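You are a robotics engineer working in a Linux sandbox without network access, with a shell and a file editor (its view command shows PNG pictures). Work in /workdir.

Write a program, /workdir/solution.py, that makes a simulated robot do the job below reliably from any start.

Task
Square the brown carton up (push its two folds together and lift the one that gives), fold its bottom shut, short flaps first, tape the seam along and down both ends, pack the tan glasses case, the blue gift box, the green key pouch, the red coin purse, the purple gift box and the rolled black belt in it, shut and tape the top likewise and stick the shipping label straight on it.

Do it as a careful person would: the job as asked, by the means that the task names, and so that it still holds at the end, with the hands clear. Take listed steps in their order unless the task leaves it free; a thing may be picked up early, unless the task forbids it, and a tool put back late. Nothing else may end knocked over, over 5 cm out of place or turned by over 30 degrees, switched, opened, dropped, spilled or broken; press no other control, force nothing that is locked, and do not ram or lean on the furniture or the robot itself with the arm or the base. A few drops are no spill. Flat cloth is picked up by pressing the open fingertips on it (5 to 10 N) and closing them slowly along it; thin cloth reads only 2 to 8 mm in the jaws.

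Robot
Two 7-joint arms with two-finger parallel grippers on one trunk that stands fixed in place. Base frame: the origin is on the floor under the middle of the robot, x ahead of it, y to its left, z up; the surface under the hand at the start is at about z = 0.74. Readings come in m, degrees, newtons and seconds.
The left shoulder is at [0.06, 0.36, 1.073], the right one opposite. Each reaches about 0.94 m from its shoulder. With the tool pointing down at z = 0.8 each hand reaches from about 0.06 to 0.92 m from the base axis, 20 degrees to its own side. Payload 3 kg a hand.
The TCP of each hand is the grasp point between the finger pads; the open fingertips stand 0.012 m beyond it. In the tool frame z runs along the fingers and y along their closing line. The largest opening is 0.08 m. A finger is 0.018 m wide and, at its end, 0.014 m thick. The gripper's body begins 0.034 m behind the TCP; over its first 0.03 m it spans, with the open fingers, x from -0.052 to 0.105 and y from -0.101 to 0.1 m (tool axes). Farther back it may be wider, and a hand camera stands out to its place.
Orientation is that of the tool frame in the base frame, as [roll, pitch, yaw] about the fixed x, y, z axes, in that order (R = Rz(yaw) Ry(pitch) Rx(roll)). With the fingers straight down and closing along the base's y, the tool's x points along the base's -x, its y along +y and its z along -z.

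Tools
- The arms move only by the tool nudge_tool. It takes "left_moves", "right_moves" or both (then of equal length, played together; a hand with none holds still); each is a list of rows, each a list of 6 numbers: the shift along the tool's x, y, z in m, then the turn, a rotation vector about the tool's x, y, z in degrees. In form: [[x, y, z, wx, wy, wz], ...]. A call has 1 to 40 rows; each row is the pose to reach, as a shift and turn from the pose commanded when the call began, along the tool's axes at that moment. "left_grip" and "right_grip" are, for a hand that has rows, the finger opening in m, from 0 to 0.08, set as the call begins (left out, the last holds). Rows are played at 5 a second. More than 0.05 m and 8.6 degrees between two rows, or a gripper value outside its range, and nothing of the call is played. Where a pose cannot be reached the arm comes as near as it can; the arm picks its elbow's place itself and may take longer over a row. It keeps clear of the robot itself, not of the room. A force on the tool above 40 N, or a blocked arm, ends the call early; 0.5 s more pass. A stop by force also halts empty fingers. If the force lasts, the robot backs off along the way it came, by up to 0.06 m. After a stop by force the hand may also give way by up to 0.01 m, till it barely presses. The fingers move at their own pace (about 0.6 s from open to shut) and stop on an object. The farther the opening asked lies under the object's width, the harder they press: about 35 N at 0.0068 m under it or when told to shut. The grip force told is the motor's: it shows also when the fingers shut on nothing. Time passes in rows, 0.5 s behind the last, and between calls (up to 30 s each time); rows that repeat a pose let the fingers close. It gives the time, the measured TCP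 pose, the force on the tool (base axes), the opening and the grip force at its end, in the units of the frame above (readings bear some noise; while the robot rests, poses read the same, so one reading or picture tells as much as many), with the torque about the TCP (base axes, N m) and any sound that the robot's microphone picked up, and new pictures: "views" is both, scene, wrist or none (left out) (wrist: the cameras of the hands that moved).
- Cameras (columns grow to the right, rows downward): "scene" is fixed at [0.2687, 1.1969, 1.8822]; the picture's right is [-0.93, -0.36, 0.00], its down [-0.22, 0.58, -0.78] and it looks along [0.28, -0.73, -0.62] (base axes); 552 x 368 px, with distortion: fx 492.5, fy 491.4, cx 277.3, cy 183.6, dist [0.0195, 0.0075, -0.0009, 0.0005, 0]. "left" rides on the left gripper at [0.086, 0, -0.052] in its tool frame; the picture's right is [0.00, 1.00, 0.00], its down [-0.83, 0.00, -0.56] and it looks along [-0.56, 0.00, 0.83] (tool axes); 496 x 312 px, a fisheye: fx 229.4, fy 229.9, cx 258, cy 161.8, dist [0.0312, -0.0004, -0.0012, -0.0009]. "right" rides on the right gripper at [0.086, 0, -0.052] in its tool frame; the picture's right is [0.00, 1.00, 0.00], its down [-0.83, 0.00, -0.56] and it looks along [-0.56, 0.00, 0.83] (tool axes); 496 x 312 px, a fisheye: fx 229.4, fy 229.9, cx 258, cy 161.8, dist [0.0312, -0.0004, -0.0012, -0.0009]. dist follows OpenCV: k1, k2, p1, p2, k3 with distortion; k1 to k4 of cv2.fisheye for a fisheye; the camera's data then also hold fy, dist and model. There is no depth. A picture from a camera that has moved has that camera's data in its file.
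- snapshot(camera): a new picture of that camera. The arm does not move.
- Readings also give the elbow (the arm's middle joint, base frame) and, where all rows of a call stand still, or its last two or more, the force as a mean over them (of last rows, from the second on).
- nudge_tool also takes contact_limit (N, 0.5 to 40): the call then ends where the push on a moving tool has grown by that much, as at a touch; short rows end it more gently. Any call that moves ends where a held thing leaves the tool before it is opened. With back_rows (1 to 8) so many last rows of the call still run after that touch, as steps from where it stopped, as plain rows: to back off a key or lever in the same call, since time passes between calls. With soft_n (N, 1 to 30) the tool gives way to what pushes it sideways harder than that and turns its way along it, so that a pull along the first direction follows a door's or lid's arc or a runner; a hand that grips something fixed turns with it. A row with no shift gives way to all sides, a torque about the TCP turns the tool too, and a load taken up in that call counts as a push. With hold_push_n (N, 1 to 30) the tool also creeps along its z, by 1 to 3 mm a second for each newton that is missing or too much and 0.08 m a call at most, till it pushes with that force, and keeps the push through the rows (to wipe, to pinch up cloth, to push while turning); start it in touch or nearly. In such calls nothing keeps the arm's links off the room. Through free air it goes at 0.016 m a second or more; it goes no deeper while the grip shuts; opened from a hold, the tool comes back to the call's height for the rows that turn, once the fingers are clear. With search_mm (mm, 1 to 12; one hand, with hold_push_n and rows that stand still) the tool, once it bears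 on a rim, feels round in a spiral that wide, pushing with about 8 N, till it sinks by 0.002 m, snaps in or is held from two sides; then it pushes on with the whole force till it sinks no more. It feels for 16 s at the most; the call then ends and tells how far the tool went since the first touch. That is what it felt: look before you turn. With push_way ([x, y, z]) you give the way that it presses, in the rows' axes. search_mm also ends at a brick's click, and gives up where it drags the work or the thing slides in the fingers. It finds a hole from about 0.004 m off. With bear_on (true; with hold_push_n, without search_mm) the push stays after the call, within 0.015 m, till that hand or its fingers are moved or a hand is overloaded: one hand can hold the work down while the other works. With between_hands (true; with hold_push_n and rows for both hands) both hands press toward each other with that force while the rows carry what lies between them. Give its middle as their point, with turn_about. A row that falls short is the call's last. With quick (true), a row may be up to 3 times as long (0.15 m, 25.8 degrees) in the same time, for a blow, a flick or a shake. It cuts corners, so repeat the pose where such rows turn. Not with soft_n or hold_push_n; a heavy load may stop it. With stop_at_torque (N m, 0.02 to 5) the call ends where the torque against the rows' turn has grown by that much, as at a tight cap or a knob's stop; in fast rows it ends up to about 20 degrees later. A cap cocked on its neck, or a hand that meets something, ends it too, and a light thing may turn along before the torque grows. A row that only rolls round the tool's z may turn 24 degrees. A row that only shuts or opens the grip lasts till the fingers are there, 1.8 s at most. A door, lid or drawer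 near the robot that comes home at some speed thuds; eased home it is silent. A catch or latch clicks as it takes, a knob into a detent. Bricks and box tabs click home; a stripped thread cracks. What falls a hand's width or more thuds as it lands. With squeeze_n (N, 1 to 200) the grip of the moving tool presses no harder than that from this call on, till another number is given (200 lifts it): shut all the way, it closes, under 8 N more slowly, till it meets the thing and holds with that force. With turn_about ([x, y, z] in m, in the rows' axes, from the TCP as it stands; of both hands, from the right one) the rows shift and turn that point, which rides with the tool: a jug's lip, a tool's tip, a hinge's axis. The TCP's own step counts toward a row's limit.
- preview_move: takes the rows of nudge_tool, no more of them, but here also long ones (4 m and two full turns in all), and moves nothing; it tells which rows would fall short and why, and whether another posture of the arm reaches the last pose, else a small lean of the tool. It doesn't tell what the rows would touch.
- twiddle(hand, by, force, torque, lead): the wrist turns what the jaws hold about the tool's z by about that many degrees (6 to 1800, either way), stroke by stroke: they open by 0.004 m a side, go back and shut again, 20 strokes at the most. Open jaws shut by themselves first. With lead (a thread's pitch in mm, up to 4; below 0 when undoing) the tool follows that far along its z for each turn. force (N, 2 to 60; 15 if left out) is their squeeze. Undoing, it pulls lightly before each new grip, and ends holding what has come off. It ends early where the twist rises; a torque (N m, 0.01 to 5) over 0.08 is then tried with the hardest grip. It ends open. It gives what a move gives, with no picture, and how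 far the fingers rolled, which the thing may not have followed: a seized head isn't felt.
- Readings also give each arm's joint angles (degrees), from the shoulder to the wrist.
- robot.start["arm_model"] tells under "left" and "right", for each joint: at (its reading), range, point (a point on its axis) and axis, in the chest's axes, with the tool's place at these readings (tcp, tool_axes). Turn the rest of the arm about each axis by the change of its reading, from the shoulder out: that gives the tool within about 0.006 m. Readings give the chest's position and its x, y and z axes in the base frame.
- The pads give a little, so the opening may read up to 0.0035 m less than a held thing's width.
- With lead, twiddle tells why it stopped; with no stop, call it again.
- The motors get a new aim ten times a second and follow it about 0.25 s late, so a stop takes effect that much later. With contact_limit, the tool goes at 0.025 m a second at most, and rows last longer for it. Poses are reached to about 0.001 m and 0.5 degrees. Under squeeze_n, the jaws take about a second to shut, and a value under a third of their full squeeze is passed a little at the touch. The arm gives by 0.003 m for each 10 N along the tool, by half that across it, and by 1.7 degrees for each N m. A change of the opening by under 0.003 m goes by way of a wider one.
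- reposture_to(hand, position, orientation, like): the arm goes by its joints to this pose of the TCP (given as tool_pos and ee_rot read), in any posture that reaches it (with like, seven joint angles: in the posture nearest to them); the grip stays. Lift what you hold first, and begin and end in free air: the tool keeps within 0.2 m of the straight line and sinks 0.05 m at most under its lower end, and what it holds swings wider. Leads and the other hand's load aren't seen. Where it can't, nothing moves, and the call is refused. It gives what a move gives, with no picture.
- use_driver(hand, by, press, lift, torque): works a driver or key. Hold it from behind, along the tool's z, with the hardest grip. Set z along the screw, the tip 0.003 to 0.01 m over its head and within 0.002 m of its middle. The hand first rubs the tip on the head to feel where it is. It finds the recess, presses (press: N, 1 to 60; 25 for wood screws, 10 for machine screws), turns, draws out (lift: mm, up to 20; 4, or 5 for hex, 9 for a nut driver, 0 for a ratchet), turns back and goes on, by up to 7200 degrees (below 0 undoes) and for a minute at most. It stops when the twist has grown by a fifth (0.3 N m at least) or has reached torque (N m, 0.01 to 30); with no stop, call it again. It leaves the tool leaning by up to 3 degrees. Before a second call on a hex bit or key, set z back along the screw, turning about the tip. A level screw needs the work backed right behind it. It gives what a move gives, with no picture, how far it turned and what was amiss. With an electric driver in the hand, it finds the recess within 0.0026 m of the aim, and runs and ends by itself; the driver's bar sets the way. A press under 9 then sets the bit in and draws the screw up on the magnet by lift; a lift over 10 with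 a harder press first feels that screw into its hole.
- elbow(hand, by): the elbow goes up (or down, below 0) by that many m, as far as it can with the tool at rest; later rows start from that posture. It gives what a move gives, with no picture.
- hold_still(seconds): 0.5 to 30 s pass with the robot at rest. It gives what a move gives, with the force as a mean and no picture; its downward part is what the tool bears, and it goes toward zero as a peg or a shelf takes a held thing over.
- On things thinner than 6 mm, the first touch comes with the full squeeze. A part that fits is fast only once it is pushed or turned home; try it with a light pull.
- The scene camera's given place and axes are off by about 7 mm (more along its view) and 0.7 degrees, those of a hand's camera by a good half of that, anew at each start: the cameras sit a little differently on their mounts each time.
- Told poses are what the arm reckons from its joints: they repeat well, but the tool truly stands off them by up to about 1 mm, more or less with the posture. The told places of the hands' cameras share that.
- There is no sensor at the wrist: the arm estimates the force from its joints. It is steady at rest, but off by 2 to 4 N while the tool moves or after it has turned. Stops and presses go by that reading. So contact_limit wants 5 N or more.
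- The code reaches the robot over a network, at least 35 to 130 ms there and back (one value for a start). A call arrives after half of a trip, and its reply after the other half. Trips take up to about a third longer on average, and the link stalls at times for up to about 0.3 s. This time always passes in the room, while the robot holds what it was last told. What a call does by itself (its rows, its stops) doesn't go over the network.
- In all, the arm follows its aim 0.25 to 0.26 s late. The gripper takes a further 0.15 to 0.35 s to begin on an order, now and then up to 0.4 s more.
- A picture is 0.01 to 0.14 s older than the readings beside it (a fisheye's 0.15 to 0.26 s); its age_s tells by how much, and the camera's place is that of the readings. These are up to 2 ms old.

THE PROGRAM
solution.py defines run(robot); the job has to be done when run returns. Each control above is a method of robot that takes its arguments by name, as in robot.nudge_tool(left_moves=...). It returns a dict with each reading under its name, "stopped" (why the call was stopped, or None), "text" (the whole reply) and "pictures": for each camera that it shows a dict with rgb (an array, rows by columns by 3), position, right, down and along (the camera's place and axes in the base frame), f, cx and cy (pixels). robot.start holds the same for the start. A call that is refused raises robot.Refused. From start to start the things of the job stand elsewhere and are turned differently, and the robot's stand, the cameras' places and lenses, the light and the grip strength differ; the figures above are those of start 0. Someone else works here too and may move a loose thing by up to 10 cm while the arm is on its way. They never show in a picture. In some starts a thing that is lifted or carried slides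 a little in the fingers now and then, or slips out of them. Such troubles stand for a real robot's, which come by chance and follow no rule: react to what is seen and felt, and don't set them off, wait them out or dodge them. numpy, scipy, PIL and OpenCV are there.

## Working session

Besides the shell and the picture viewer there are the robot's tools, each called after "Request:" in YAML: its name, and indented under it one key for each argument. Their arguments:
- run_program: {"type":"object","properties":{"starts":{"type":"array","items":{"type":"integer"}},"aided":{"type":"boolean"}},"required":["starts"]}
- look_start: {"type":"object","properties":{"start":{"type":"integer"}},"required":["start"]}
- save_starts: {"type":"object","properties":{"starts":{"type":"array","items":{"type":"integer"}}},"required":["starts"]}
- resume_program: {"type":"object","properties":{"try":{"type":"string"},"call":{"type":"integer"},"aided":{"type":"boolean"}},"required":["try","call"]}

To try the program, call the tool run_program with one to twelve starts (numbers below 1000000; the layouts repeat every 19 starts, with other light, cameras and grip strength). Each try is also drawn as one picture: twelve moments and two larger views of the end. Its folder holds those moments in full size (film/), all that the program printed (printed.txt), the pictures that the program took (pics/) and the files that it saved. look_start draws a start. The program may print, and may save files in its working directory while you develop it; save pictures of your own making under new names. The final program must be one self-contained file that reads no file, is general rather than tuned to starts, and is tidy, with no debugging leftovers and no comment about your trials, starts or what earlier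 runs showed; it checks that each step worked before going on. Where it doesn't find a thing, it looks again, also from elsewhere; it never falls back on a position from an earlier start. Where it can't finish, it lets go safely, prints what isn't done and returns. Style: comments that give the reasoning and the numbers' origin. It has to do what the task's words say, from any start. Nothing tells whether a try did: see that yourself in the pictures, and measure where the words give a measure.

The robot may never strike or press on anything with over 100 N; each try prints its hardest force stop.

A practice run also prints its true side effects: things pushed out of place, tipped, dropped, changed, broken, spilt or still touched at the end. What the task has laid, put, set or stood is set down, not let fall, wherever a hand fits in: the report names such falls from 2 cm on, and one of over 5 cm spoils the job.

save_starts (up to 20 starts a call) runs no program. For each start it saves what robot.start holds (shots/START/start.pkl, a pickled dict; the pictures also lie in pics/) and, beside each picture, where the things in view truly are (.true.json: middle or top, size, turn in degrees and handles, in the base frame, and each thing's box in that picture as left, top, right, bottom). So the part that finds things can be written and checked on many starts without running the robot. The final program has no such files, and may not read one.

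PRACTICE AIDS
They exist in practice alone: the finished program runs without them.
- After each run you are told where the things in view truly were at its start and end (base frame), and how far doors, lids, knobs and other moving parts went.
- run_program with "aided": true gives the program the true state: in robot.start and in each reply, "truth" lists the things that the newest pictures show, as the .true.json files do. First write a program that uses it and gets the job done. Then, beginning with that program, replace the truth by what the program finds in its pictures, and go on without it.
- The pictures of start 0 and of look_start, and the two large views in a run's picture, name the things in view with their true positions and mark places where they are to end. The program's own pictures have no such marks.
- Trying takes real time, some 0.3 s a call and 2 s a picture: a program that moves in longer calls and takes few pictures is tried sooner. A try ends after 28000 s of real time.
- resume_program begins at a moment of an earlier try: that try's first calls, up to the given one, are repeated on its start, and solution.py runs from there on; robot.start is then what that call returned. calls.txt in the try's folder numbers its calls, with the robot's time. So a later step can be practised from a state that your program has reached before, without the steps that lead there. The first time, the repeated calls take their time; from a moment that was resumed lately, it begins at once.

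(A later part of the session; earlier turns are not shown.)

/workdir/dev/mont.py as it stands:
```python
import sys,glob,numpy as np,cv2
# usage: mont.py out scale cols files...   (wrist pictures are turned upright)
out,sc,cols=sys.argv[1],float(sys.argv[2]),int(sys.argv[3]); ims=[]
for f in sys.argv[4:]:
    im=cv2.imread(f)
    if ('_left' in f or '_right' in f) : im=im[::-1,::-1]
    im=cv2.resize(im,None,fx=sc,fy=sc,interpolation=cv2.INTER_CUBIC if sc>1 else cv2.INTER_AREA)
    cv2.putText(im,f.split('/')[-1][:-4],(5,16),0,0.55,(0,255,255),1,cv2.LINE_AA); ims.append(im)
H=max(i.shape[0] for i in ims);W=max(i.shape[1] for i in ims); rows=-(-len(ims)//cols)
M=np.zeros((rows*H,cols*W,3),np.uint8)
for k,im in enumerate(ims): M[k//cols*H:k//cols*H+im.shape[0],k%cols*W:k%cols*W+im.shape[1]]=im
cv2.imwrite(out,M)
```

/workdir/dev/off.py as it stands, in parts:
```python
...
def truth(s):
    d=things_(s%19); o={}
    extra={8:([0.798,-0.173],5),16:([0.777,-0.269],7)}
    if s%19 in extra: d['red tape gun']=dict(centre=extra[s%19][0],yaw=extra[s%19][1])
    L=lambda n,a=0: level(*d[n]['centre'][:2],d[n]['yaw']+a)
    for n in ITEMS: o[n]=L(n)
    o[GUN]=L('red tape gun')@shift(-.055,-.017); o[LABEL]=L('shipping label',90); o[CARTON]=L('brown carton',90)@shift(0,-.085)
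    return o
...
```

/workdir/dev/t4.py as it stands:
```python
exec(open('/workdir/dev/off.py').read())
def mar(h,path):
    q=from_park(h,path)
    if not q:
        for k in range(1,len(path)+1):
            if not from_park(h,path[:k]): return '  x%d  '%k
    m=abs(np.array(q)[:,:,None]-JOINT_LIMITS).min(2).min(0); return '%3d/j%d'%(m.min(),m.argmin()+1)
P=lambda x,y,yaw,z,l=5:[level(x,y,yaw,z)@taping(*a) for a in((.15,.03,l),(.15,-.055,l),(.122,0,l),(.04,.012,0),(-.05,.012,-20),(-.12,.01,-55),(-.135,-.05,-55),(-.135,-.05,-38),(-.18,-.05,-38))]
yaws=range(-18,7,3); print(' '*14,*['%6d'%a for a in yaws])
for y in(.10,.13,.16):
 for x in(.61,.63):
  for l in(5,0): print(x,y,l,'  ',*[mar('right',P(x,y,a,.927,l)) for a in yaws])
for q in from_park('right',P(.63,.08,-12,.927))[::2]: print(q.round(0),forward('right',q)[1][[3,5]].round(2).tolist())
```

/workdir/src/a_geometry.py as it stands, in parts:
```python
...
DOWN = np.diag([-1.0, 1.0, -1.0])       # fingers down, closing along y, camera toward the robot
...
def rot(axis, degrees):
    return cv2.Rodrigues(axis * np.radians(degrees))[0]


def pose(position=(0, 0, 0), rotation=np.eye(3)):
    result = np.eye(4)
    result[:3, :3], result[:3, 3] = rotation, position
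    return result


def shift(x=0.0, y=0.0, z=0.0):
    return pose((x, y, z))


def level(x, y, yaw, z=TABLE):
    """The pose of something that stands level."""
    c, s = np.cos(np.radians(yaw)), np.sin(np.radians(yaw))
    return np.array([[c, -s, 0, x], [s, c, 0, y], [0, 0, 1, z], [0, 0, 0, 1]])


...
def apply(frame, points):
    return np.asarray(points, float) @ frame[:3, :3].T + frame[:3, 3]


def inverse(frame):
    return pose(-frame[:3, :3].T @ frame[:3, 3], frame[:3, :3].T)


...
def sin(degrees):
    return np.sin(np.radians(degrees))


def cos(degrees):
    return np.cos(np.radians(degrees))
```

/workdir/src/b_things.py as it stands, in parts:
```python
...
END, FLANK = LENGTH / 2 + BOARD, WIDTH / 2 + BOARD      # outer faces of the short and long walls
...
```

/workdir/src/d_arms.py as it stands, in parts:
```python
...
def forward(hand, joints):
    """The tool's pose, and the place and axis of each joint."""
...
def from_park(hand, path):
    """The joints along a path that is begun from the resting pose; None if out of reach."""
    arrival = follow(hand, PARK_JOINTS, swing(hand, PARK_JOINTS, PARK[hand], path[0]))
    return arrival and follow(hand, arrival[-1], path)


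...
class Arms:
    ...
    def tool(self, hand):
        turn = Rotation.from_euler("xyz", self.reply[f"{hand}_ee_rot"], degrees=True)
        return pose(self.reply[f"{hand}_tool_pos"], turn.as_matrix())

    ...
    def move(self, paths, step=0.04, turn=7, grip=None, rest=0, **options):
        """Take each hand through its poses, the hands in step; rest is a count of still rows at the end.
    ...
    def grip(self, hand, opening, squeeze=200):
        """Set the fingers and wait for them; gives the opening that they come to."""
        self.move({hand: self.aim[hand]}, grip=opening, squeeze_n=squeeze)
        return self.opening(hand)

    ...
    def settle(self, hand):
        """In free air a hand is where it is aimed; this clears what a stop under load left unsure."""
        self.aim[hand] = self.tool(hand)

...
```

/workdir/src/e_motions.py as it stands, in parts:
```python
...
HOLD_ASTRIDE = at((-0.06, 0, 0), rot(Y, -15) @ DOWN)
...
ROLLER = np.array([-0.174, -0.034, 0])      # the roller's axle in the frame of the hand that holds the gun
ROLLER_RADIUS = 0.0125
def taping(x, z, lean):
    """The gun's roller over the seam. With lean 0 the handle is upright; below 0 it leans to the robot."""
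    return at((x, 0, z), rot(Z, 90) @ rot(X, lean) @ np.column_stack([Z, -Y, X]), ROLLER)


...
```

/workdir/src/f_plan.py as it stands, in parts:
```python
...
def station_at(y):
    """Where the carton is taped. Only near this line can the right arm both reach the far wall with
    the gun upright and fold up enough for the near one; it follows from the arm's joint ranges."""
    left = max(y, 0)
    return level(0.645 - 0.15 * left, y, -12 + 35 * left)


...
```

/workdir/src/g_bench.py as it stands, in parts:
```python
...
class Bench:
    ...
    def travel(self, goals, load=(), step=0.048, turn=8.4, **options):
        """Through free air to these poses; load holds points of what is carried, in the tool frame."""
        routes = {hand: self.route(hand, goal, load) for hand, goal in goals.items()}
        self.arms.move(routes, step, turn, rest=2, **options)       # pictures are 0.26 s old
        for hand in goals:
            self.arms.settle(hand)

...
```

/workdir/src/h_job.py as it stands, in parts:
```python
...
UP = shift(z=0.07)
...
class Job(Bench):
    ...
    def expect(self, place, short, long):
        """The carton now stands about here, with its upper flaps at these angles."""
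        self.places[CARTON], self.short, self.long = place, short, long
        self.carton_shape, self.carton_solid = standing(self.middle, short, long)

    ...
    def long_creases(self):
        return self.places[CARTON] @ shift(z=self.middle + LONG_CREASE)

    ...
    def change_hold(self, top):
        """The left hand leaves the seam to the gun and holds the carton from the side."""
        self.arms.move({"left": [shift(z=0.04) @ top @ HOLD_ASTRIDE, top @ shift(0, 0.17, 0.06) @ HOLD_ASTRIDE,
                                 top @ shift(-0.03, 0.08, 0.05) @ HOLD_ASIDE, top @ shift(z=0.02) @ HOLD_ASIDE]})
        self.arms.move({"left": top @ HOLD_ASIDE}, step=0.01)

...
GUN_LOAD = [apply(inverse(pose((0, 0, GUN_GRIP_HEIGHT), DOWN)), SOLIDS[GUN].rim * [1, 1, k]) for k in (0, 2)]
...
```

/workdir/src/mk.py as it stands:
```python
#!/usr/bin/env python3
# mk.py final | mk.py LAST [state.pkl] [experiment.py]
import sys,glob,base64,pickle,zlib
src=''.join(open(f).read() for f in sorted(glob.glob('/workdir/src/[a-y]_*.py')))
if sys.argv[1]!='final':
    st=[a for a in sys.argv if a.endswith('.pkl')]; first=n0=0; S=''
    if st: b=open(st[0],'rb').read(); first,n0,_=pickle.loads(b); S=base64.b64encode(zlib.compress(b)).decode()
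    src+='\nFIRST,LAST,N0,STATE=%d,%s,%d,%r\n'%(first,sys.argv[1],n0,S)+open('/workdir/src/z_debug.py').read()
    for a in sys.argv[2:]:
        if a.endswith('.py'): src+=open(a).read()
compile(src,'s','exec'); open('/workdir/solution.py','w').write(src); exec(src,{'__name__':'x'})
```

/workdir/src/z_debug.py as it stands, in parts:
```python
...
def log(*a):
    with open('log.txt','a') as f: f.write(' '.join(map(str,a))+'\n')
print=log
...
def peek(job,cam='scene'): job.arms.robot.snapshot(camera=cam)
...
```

View /workdir/v/a.png

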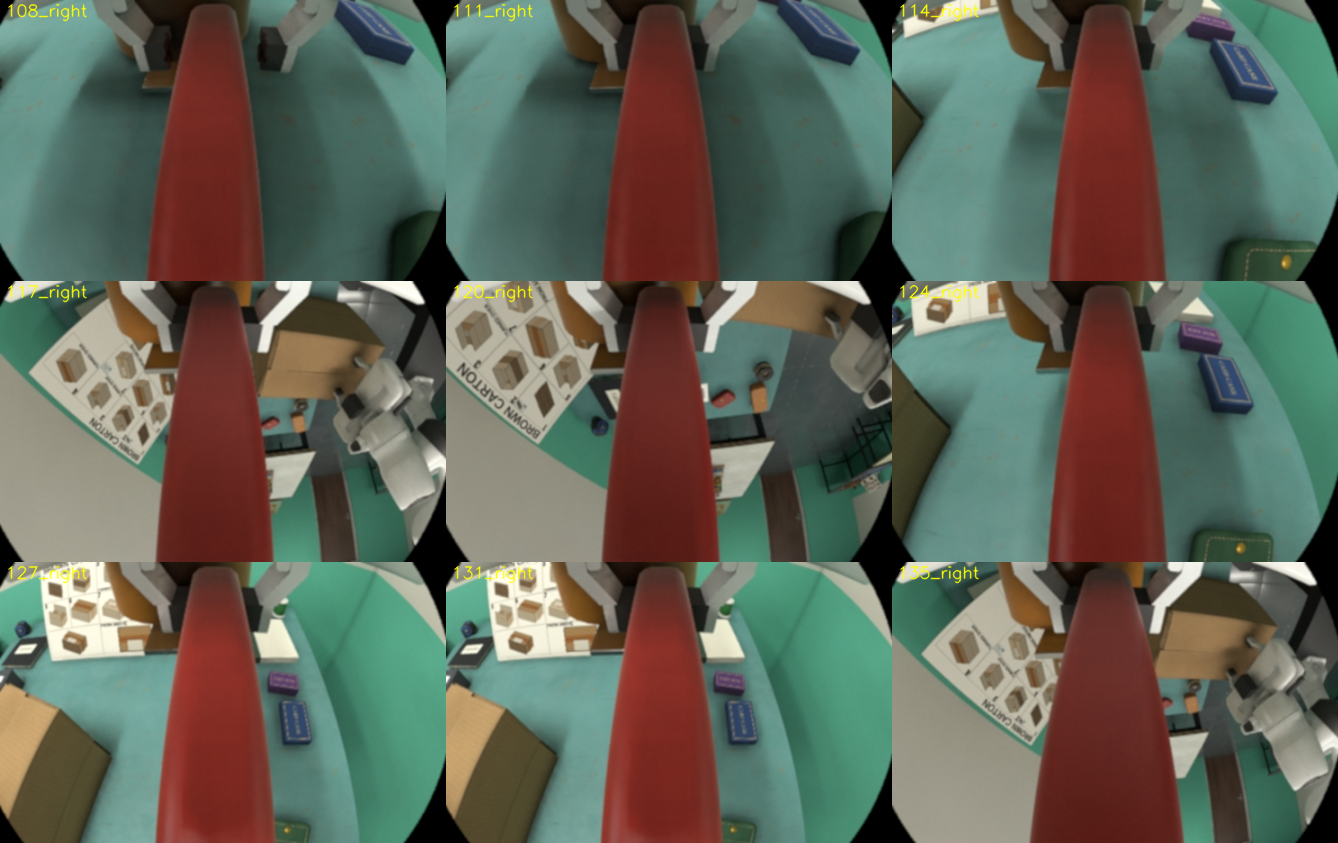

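```bash
cd /workdir && cat > /tmp/t.py <<'E'
exec(open('/workdir/dev/t4.py').read().split('P=lambda')[0])
ROLLER[0]=-.170
def P(st,z,l,far): return [st@shift(z=z)@taping(*a) for a in((.15,.03,far),(.15,-.055,far),(.122,0,far),(.04,.015,0),(-.05,.015,-20),(-.12,.012,-55),(-.14,-.02,l),(-.135,-.05,l),(-.135,-.05,-38),(-.18,-.05,-38))]
for y in(-.08,0,.08,.16):
  for z in(.187,.103):
    print(y,z,*[mar('right',P(station_at(y),z,l,1)) for l in(-55,-65,-75,-85)],' | far',*[mar('right',P(station_at(y),z,-55,f)[:4]) for f in(5,10,20,30)])
for l in(-55,-80):
  q=from_park('right',P(station_at(0),.103,l,1)[:8])[-1]; print(q.round(0),forward('right',q)[1][[3,5,6]].round(2).tolist(),forward('right',q)[0][:3,3].round(2))
E
python3 /tmp/t.py
cat > dev/x4.py <<'E'

def experiment(job):
    A=job.arms; A.robot.n=79; job.expect(level(.645,-.001,-14.5),None,None); top=job.long_creases()
    A.settle('right'); A.aim['left']=top@HOLD_ASTRIDE; t=A.aim['right']
    def g(tag):
        peek(job); r=A.robot.truth.get('red tape gun'); log('GUN',tag,np.round(1000*apply(inverse(A.tool('right')),[r['centre']]+r['handles']),1).tolist())
    g('a'); A.grip('right',.024); A.move({'right':t@shift(-.012)},step=.003); g('pushed'); A.grip('right',0); g('shut'); peek(job,'right')
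    ROLLER[0]=-.170
    A.move({"right": shift(z=0.05) @ A.aim["right"]}, step=0.007)
    job.travel({"right": shift(-0.02, -0.22) @ top @ taping(.157, 0.03, 0)}, GUN_LOAD, 0.016, 5); g('up')
    def roll(*p,step=.004): log('R',np.round(p[-1],4).tolist()); A.move({'right':[top@taping(*q) for q in p]},step=step,turn=5)
    roll((.152,.03,1),(.15,-.058,1),step=.04)
    for x in(.138,.135,.132,.129,.126,.123,.120,.117):
        roll((x+.012,-.058,1),(x,-.058,1),step=.01); roll((x,-.03,1))
        if 'rip' in A.heard[-1]: break
    roll((x-.003,-.015,1)); roll((x-.006,-.015,1)); g('pressed'); roll((x-.003,-.004,1))
    roll((.136, 0, 1), (END + 0.011, 0.008, 1), (END + 0.005, 0.015, 1), (END - 0.004, 0.018, 1), (END - 0.014, 0.018, 0))
    for z in (.016,.014,.012): roll((.11,z,0))
    roll((.04,z,0),step=.008); job.change_hold(top); g('top')
    roll((-0.05, z, -20), step=.01); roll((-0.08, z, -35),step=.01); roll((-0.112, z - 0.002, -50), (-0.12, z - 0.002, -55), step=0.01); g('edge')
    roll((-END - 0.004, z, -55), (-END - 0.012, 0.008, -60), (-.1415, -0.01, -70), (-.1415, -0.023, -78)); g('near')
    for x in(-.137,-.135,-.133,-.131): roll((x,-.023,-78))
    roll((x,-.05,-78)); g('down')
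    for l in(-65,-55,-50,-45,-40,-35,-30):
        roll((x + ROLLER_RADIUS - max(ROLLER_RADIUS, 0.011 * sin(l) + 0.0235 * cos(l)), -0.05, l), step=0.02)
        if 'snap' in A.heard[-1]: break
    g('cut'); roll((-.19,-.05,l),step=.012); g('off')
    A.move({'left':[UP@A.aim['left'],pose([0.75,0.2,1.02],rot(Z,-100)@DOWN),pose([0.80,0.07,.97],rot(Z,-140)@DOWN)]},rest=2); peek(job,'left'); peek(job)
E
src/mk.py 11 runs/043_start110/state_68.pkl dev/x4.py
```

```text
-0.08 0.187  13/j4  11/j4   9/j4  10/j4  | far  41/j4  35/j4   x1     x1  
-0.08 0.103  16/j4  15/j4  15/j4  16/j4  | far  38/j4  32/j4   x1     x1  
0 0.187  22/j4  20/j4  19/j4  19/j4  | far  36/j4  30/j4   x1     x1  
0 0.103  24/j4  23/j4  23/j4  24/j4  | far  33/j4  26/j4   x1     x1  
0.08 0.187  22/j5  19/j5  17/j5  16/j5  | far  26/j4   x1     x1     x1  
0.08 0.103  23/j5  22/j5  21/j5  21/j5  | far  22/j4   x1     x1     x1  
0.16 0.187  13/j4  13/j4  13/j4  13/j4  | far   x1     x1     x1     x1  
0.16 0.103   6/j4   6/j4   6/j4   6/j4  | far   x1     x1     x1     x1  
[  6.  19.  30. 147. 135.  72. -51.] [[0.23, -0.3, 1.35], [0.35, -0.15, 1.01], [0.35, -0.15, 0.92]] [0.4  0.05 0.92]
[ 11.  31.  27. 147. 137.  77. -86.] [[0.27, -0.28, 1.31], [0.32, -0.14, 0.94], [0.31, -0.14, 0.86]] [0.35 0.06 0.86]
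```

Request:
resume_program:
  try: "047_start110"
  call: 79
  aided: true

```text
start 110: the program ran to its end; ended at 331 s after 58 calls; force stops 0; side effects: order gun is still touched; picture: runs/049_start110/film.png
truly, at the start (base frame, m): brown carton middle [0.738, 0.085, 0.742], turned -90.0 degrees; tan glasses case middle [0.608, 0.483, 0.756], turned -77.0 degrees; brown carton inside top [0.693, 0.085, 0.828], turned -90.0 degrees; blue gift box middle [0.819, -0.485, 0.751], turned 177.0 degrees; green key pouch middle [0.603, -0.438, 0.751], turned 75.0 degrees; red coin purse middle [0.736, 0.469, 0.752], turned 40.0 degrees; purple gift box middle [0.919, -0.475, 0.754], turned -99.0 degrees; rolled black belt middle [0.61, 0.356, 0.755], turned -43.0 degrees; shipping label middle [0.848, 0.35, 0.815], turned -90.0 degrees; brown carton back bottom flap middle [0.644, -0.085, 0.752], turned to 0.0 degrees (shut 90.0, open 0.0); brown carton back wall middle [0.738, -0.085, 0.752], turned to 178.0 degrees (shut 90.0, open 0.0); red tape gun middle [0.752, -0.3, 0.769], turned 0.0 degrees; brown carton front bottom flap middle [0.644, 0.085, 0.742], turned to 0.0 degrees (shut 90.0, open 0.0); brown carton back top flap middle [0.832, -0.085, 0.752], turned to 0.0 degrees (shut 90.0, open 0.0); brown carton left bottom flap middle [0.648, 0.12, 0.749], turned to 0.0 degrees (shut 90.0, open 0.0); brown carton left wall middle [0.738, 0.12, 0.749], turned to 2.0 degrees (shut 90.0, open 0.0)
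truly, at the end (base frame, m): tan glasses case middle [0.608, 0.483, 0.756], turned -77.0 degrees; brown carton inside top [0.644, 0.0, 0.921], turned -13.0 degrees; blue gift box middle [0.819, -0.485, 0.751], turned 177.0 degrees; green key pouch middle [0.603, -0.438, 0.751], turned 75.0 degrees; red coin purse middle [0.736, 0.469, 0.752], turned 40.0 degrees; purple gift box middle [0.919, -0.475, 0.754], turned -99.0 degrees; rolled black belt middle [0.61, 0.356, 0.755], turned -43.0 degrees; shipping label middle [0.848, 0.35, 0.815], turned -90.0 degrees; red tape gun middle [0.413, 0.062, 1.017], turned -13.0 degrees; brown carton right bottom flap middle [0.725, -0.016, 0.922], turned to 91.0 degrees (shut 90.0, open 0.0); brown carton right wall middle [0.766, -0.028, 0.876], turned to 87.7 degrees (shut 90.0, open 0.0); brown carton back bottom flap middle [0.66, 0.041, 0.927], turned to 90.3 degrees (shut 90.0, open 0.0); brown carton back wall middle [0.67, 0.083, 0.876], turned to 92.3 degrees (shut 90.0, open 0.0); brown carton front bottom flap middle [0.635, -0.042, 0.927], turned to 90.2 degrees (shut 90.0, open 0.0); brown carton right top flap middle [0.766, -0.028, 0.787], turned to 0.0 degrees (shut 90.0, open 0.0); brown carton left wall middle [0.529, 0.027, 0.876], turned to 87.7 degrees (shut 90.0, open 0.0)
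truly, parts that move: brown carton back bottom flap turns from 90 (shut) to 0 (open) degrees: 0 at the start, 0 to 90.3 on the way, 90.3 at the end; brown carton back wall turns from 90 (shut) to 0 (open) degrees: 178 at the start, 92.3 to 178 on the way, 92.3 at the end; brown carton front bottom flap turns from 90 (shut) to 0 (open) degrees: 0 at the start, 0 to 90.3 on the way, 90.2 at the end; brown carton back top flap turns from 90 (shut) to 0 (open) degrees: 0 at the start, 0 to 1.7 on the way, 1.6 at the end; brown carton left bottom flap turns from 90 (shut) to 0 (open) degrees: 0 at the start, 0 to 90.9 on the way, 90.9 at the end; brown carton left wall turns from 90 (shut) to 0 (open) degrees: 2 at the start, 2 to 87.7 on the way, 87.7 at the end; brown carton front top flap turns from 90 (shut) to 0 (open) degrees: 1.9 at the start, 1 to 1.9 on the way, 1 at the end; brown carton left top flap turns from 90 (shut) to 0 (open) degrees: 0 at the start, 0 to 0 on the way, 0 at the end
```

```bash
cd /workdir && cat runs/049*/log.txt | tr '\n' ' ' | sed 's/ R \[/\nR [/g; s/GUN/\nGUN/g'; python3 dev/mont.py v/a.png 1.3 2 $(ls runs/049*/pics/*.png | tail -2)
```

```text
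 c80 snap lbf=91 fbf=89 bbf=90 lw=88 bw=92 rbf=91 
GUN a [[-35.8, 17.2, 0.6], [58.5, 1.7, 1.0]]  c81 t245 |R 716 -318 769 F-1,3,0 w24   c82 t246 |R 728 -318 769 F-2,4,-1 w24  
GUN pushed [[-26.9, 18.4, -0.0], [66.4, 3.1, 0.3]]  c84 t247 |R 729 -318 769 F0,3,-2 w22 T-0.2,-0.2,-0.2 w22.2  
GUN shut [[-27.6, 17.5, 0.4], [66.6, 1.6, 0.4]]  c87 t250 |R 728 -318 819 F1,1,-4 w22 T-0.2,0.3,-0.3 w21.9   c88 t258 |R 810 -270 1126 F-2,-1,-6 w22 T0.5,0.0,-0.5 w21.9  
GUN up [[-27.0, 17.0, 1.4], [66.0, -1.0, -0.2]]
R [0.15, -0.058, 1.0]  c90 t260 |R 827 -47 1039 F0,-2,-7 w22 T0.5,-0.0,-0.1 w21.9 
R [0.138, -0.058, 1.0]  c91 t261 |R 815 -44 1039 F0,0,-6 w22 T0.3,0.0,-0.3 w21.9 
R [0.138, -0.03, 1.0]  c92 t263 |R 815 -44 1067 F-2,0,-5 w22 T0.2,0.1,-0.5 w21.9 
R [0.135, -0.058, 1.0]  c93 t265 |R 812 -44 1039 F0,0,-5 w22 T0.2,0.1,-0.2 w21.9 
R [0.135, -0.03, 1.0]  c94 t267 |R 812 -44 1067 F-1,0,-4 w22 T0.2,-0.1,-0.4 w21.9 
R [0.132, -0.058, 1.0]  c95 t268 |R 810 -43 1039 F3,1,-6 w22 T0.3,-0.4,-0.3 w21.9 
R [0.132, -0.03, 1.0]  c96 t270 |R 810 -43 1066 F0,1,-5 w22 T0.1,-0.4,-0.6 w21.9 
R [0.129, -0.058, 1.0]  c97 t272 |R 808 -43 1039 F1,0,-5 w22 T0.2,-0.7,-0.5 w22.2 
R [0.129, -0.03, 1.0]  c98 t274 |R 808 -43 1067 F1,-1,-6 w22 T0.1,-0.5,-0.5 w22.2 
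R [0.126, -0.058, 1.0]  c99 t276 |R 805 -43 1040 F2,-1,-6 w22 T0.1,-0.5,-0.5 w22.2 
R [0.126, -0.03, 1.0]  c100 t278 |R 804 -42 1067 F3,-1,-6 w22 T0.1,-0.6,-0.3 w22.2 
R [0.123, -0.058, 1.0]  c101 t279 |R 802 -42 1040 F2,1,-4 w22 T0.0,-0.5,-0.4 w22.5 
R [0.123, -0.03, 1.0]  c102 t281 |R 802 -41 1067 F2,-1,-6 w22 T0.1,-0.6,-0.5 w22.5 rip
R [0.12, -0.015, 1.0]  c103 t282 |R 800 -41 1082 F2,-2,-7 w23 T0.2,-0.7,-0.5 w22.8 rip
R [0.117, -0.015, 1.0]  c104 t283 |R 797 -41 1082 F2,-2,-6 w23 T0.1,-0.8,-0.5 w23.1  
GUN pressed [[-26.9, 18.3, 1.6], [65.2, -5.7, -0.0]]
R [0.12, -0.004, 1.0]  c106 t284 |R 799 -41 1093 F1,-1,-7 w23 T0.4,-0.4,-0.4 w23.1 
R [0.11, 0.018, 0.0]  c107 t289 |R 785 -36 1116 F1,1,-5 w22 T0.2,-0.1,-0.2 w21.9 
R [0.11, 0.016, 0.0]  c108 t290 |R 785 -36 1114 F1,1,-5 w22 T0.2,-0.1,-0.1 w21.9 
R [0.11, 0.014, 0.0]  c109 t290 |R 785 -36 1112 F1,1,-4 w22 T0.2,-0.1,-0.2 w21.9 
R [0.11, 0.012, 0.0]  c110 t291 |R 785 -36 1112 F1,2,1 w22 T0.2,0.0,-0.2 w21.9 rip
R [0.04, 0.012, 0.0]  c111 t293 |R 718 -18 1112 F0,1,3 w22 T0.3,0.1,-0.2 w21.9 rip  c112 t299 |L 691 55 959 F-1,0,2 w80   c113 t300 |L 691 54 944 F-3,1,11 w80   c114 snap fbf=90 btf=1 ftf=2 
GUN top [[-29.6, 16.4, 1.5], [63.3, -1.2, -0.2]]
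R [-0.05, 0.012, -20.0]  c115 t303 |R 572 19 1113 F-1,0,3 w22 T0.2,-0.4,-0.3 w21.9 rip, rip, rip
R [-0.08, 0.012, -35.0]  c116 t306 |R 501 38 1100 F-1,0,-1 w22 T0.2,-0.3,-0.3 w21.9 rip
R [-0.12, 0.01, -55.0]  c117 t308 |R 414 61 1064 F0,1,0 w22 T0.2,-0.6,-0.2 w21.9 rip  c118 snap bbf=90 
GUN edge [[-30.2, 16.5, 0.8], [63.6, -1.3, -0.5]]
R [-0.1415, -0.023, -78.0]  c119 t316 |R 354 77 975 F-1,-1,-4 w22 T0.2,0.3,-0.3 w21.9  
GUN near [[-28.8, 16.8, 1.2], [64.3, -0.3, -0.7]]
R [-0.137, -0.023, -78.0]  c121 t317 |R 360 75 974 F-1,-1,-3 w22 T0.1,0.3,-0.3 w21.9 
R [-0.135, -0.023, -78.0]  c122 t317 |R 360 75 974 F-2,0,-3 w22 T0.1,0.4,-0.3 w21.9 
R [-0.133, -0.023, -78.0]  c123 t318 |R 362 75 974 F-5,0,-3 w22 T0.2,0.5,-0.3 w21.9 rip
R [-0.131, -0.023, -78.0]  c124 t319 |R 363 75 973 F-7,1,-2 w22 T0.1,0.6,-0.3 w21.9 
R [-0.131, -0.05, -78.0]  c125 t321 |R 363 75 947 F-6,1,-5 w22 T0.4,0.5,-0.2 w21.9 rip 
GUN down [[-28.8, 16.4, 1.4], [64.4, -0.5, -0.5]]
R [-0.131, -0.05, -65.0]  c127 t322 |R 383 69 981 F-4,0,-6 w22 T0.4,0.7,-0.3 w22.2 
R [-0.131, -0.05, -55.0]  c128 t323 |R 403 64 1004 F-5,-1,-6 w22 T0.5,0.5,-0.5 w22.2 
R [-0.131, -0.05, -50.0]  c129 t324 |R 414 61 1014 F-3,0,-6 w22 T0.3,0.3,-0.4 w22.2 
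R [-0.131, -0.05, -45.0]  c130 t325 |R 426 58 1023 F-3,1,-6 w22 T0.3,0.4,-0.5 w22.2 
R [-0.131, -0.05, -40.0]  c131 t325 |R 438 55 1030 F-6,-1,-4 w22 T0.2,0.4,-0.5 w22.2 snap 
GUN cut [[-30.1, 15.5, 1.1], [63.7, 0.9, 0.1]]
R [-0.19, -0.05, -40.0]  c133 t327 |R 382 69 1030 F0,-1,-6 w22 T0.4,0.0,-0.2 w22.2  
GUN off [[-30.4, 15.4, 0.2], [63.5, 0.0, 0.1]]  c135 t331 |L 801 70 970 F0,1,1 w80   c136 snap rw=88 END @137 
```

```bash
cd /workdir && ls && wc -l src/*.py
```

```text
dev
pics
runs
shots
solution.py
src
start0
v
  103 src/a_geometry.py
  113 src/b_things.py
  225 src/c_vision.py
  182 src/d_arms.py
  125 src/e_motions.py
  273 src/f_plan.py
  146 src/g_bench.py
  468 src/h_job.py
   11 src/mk.py
   91 src/z_debug.py
 1737 total
```

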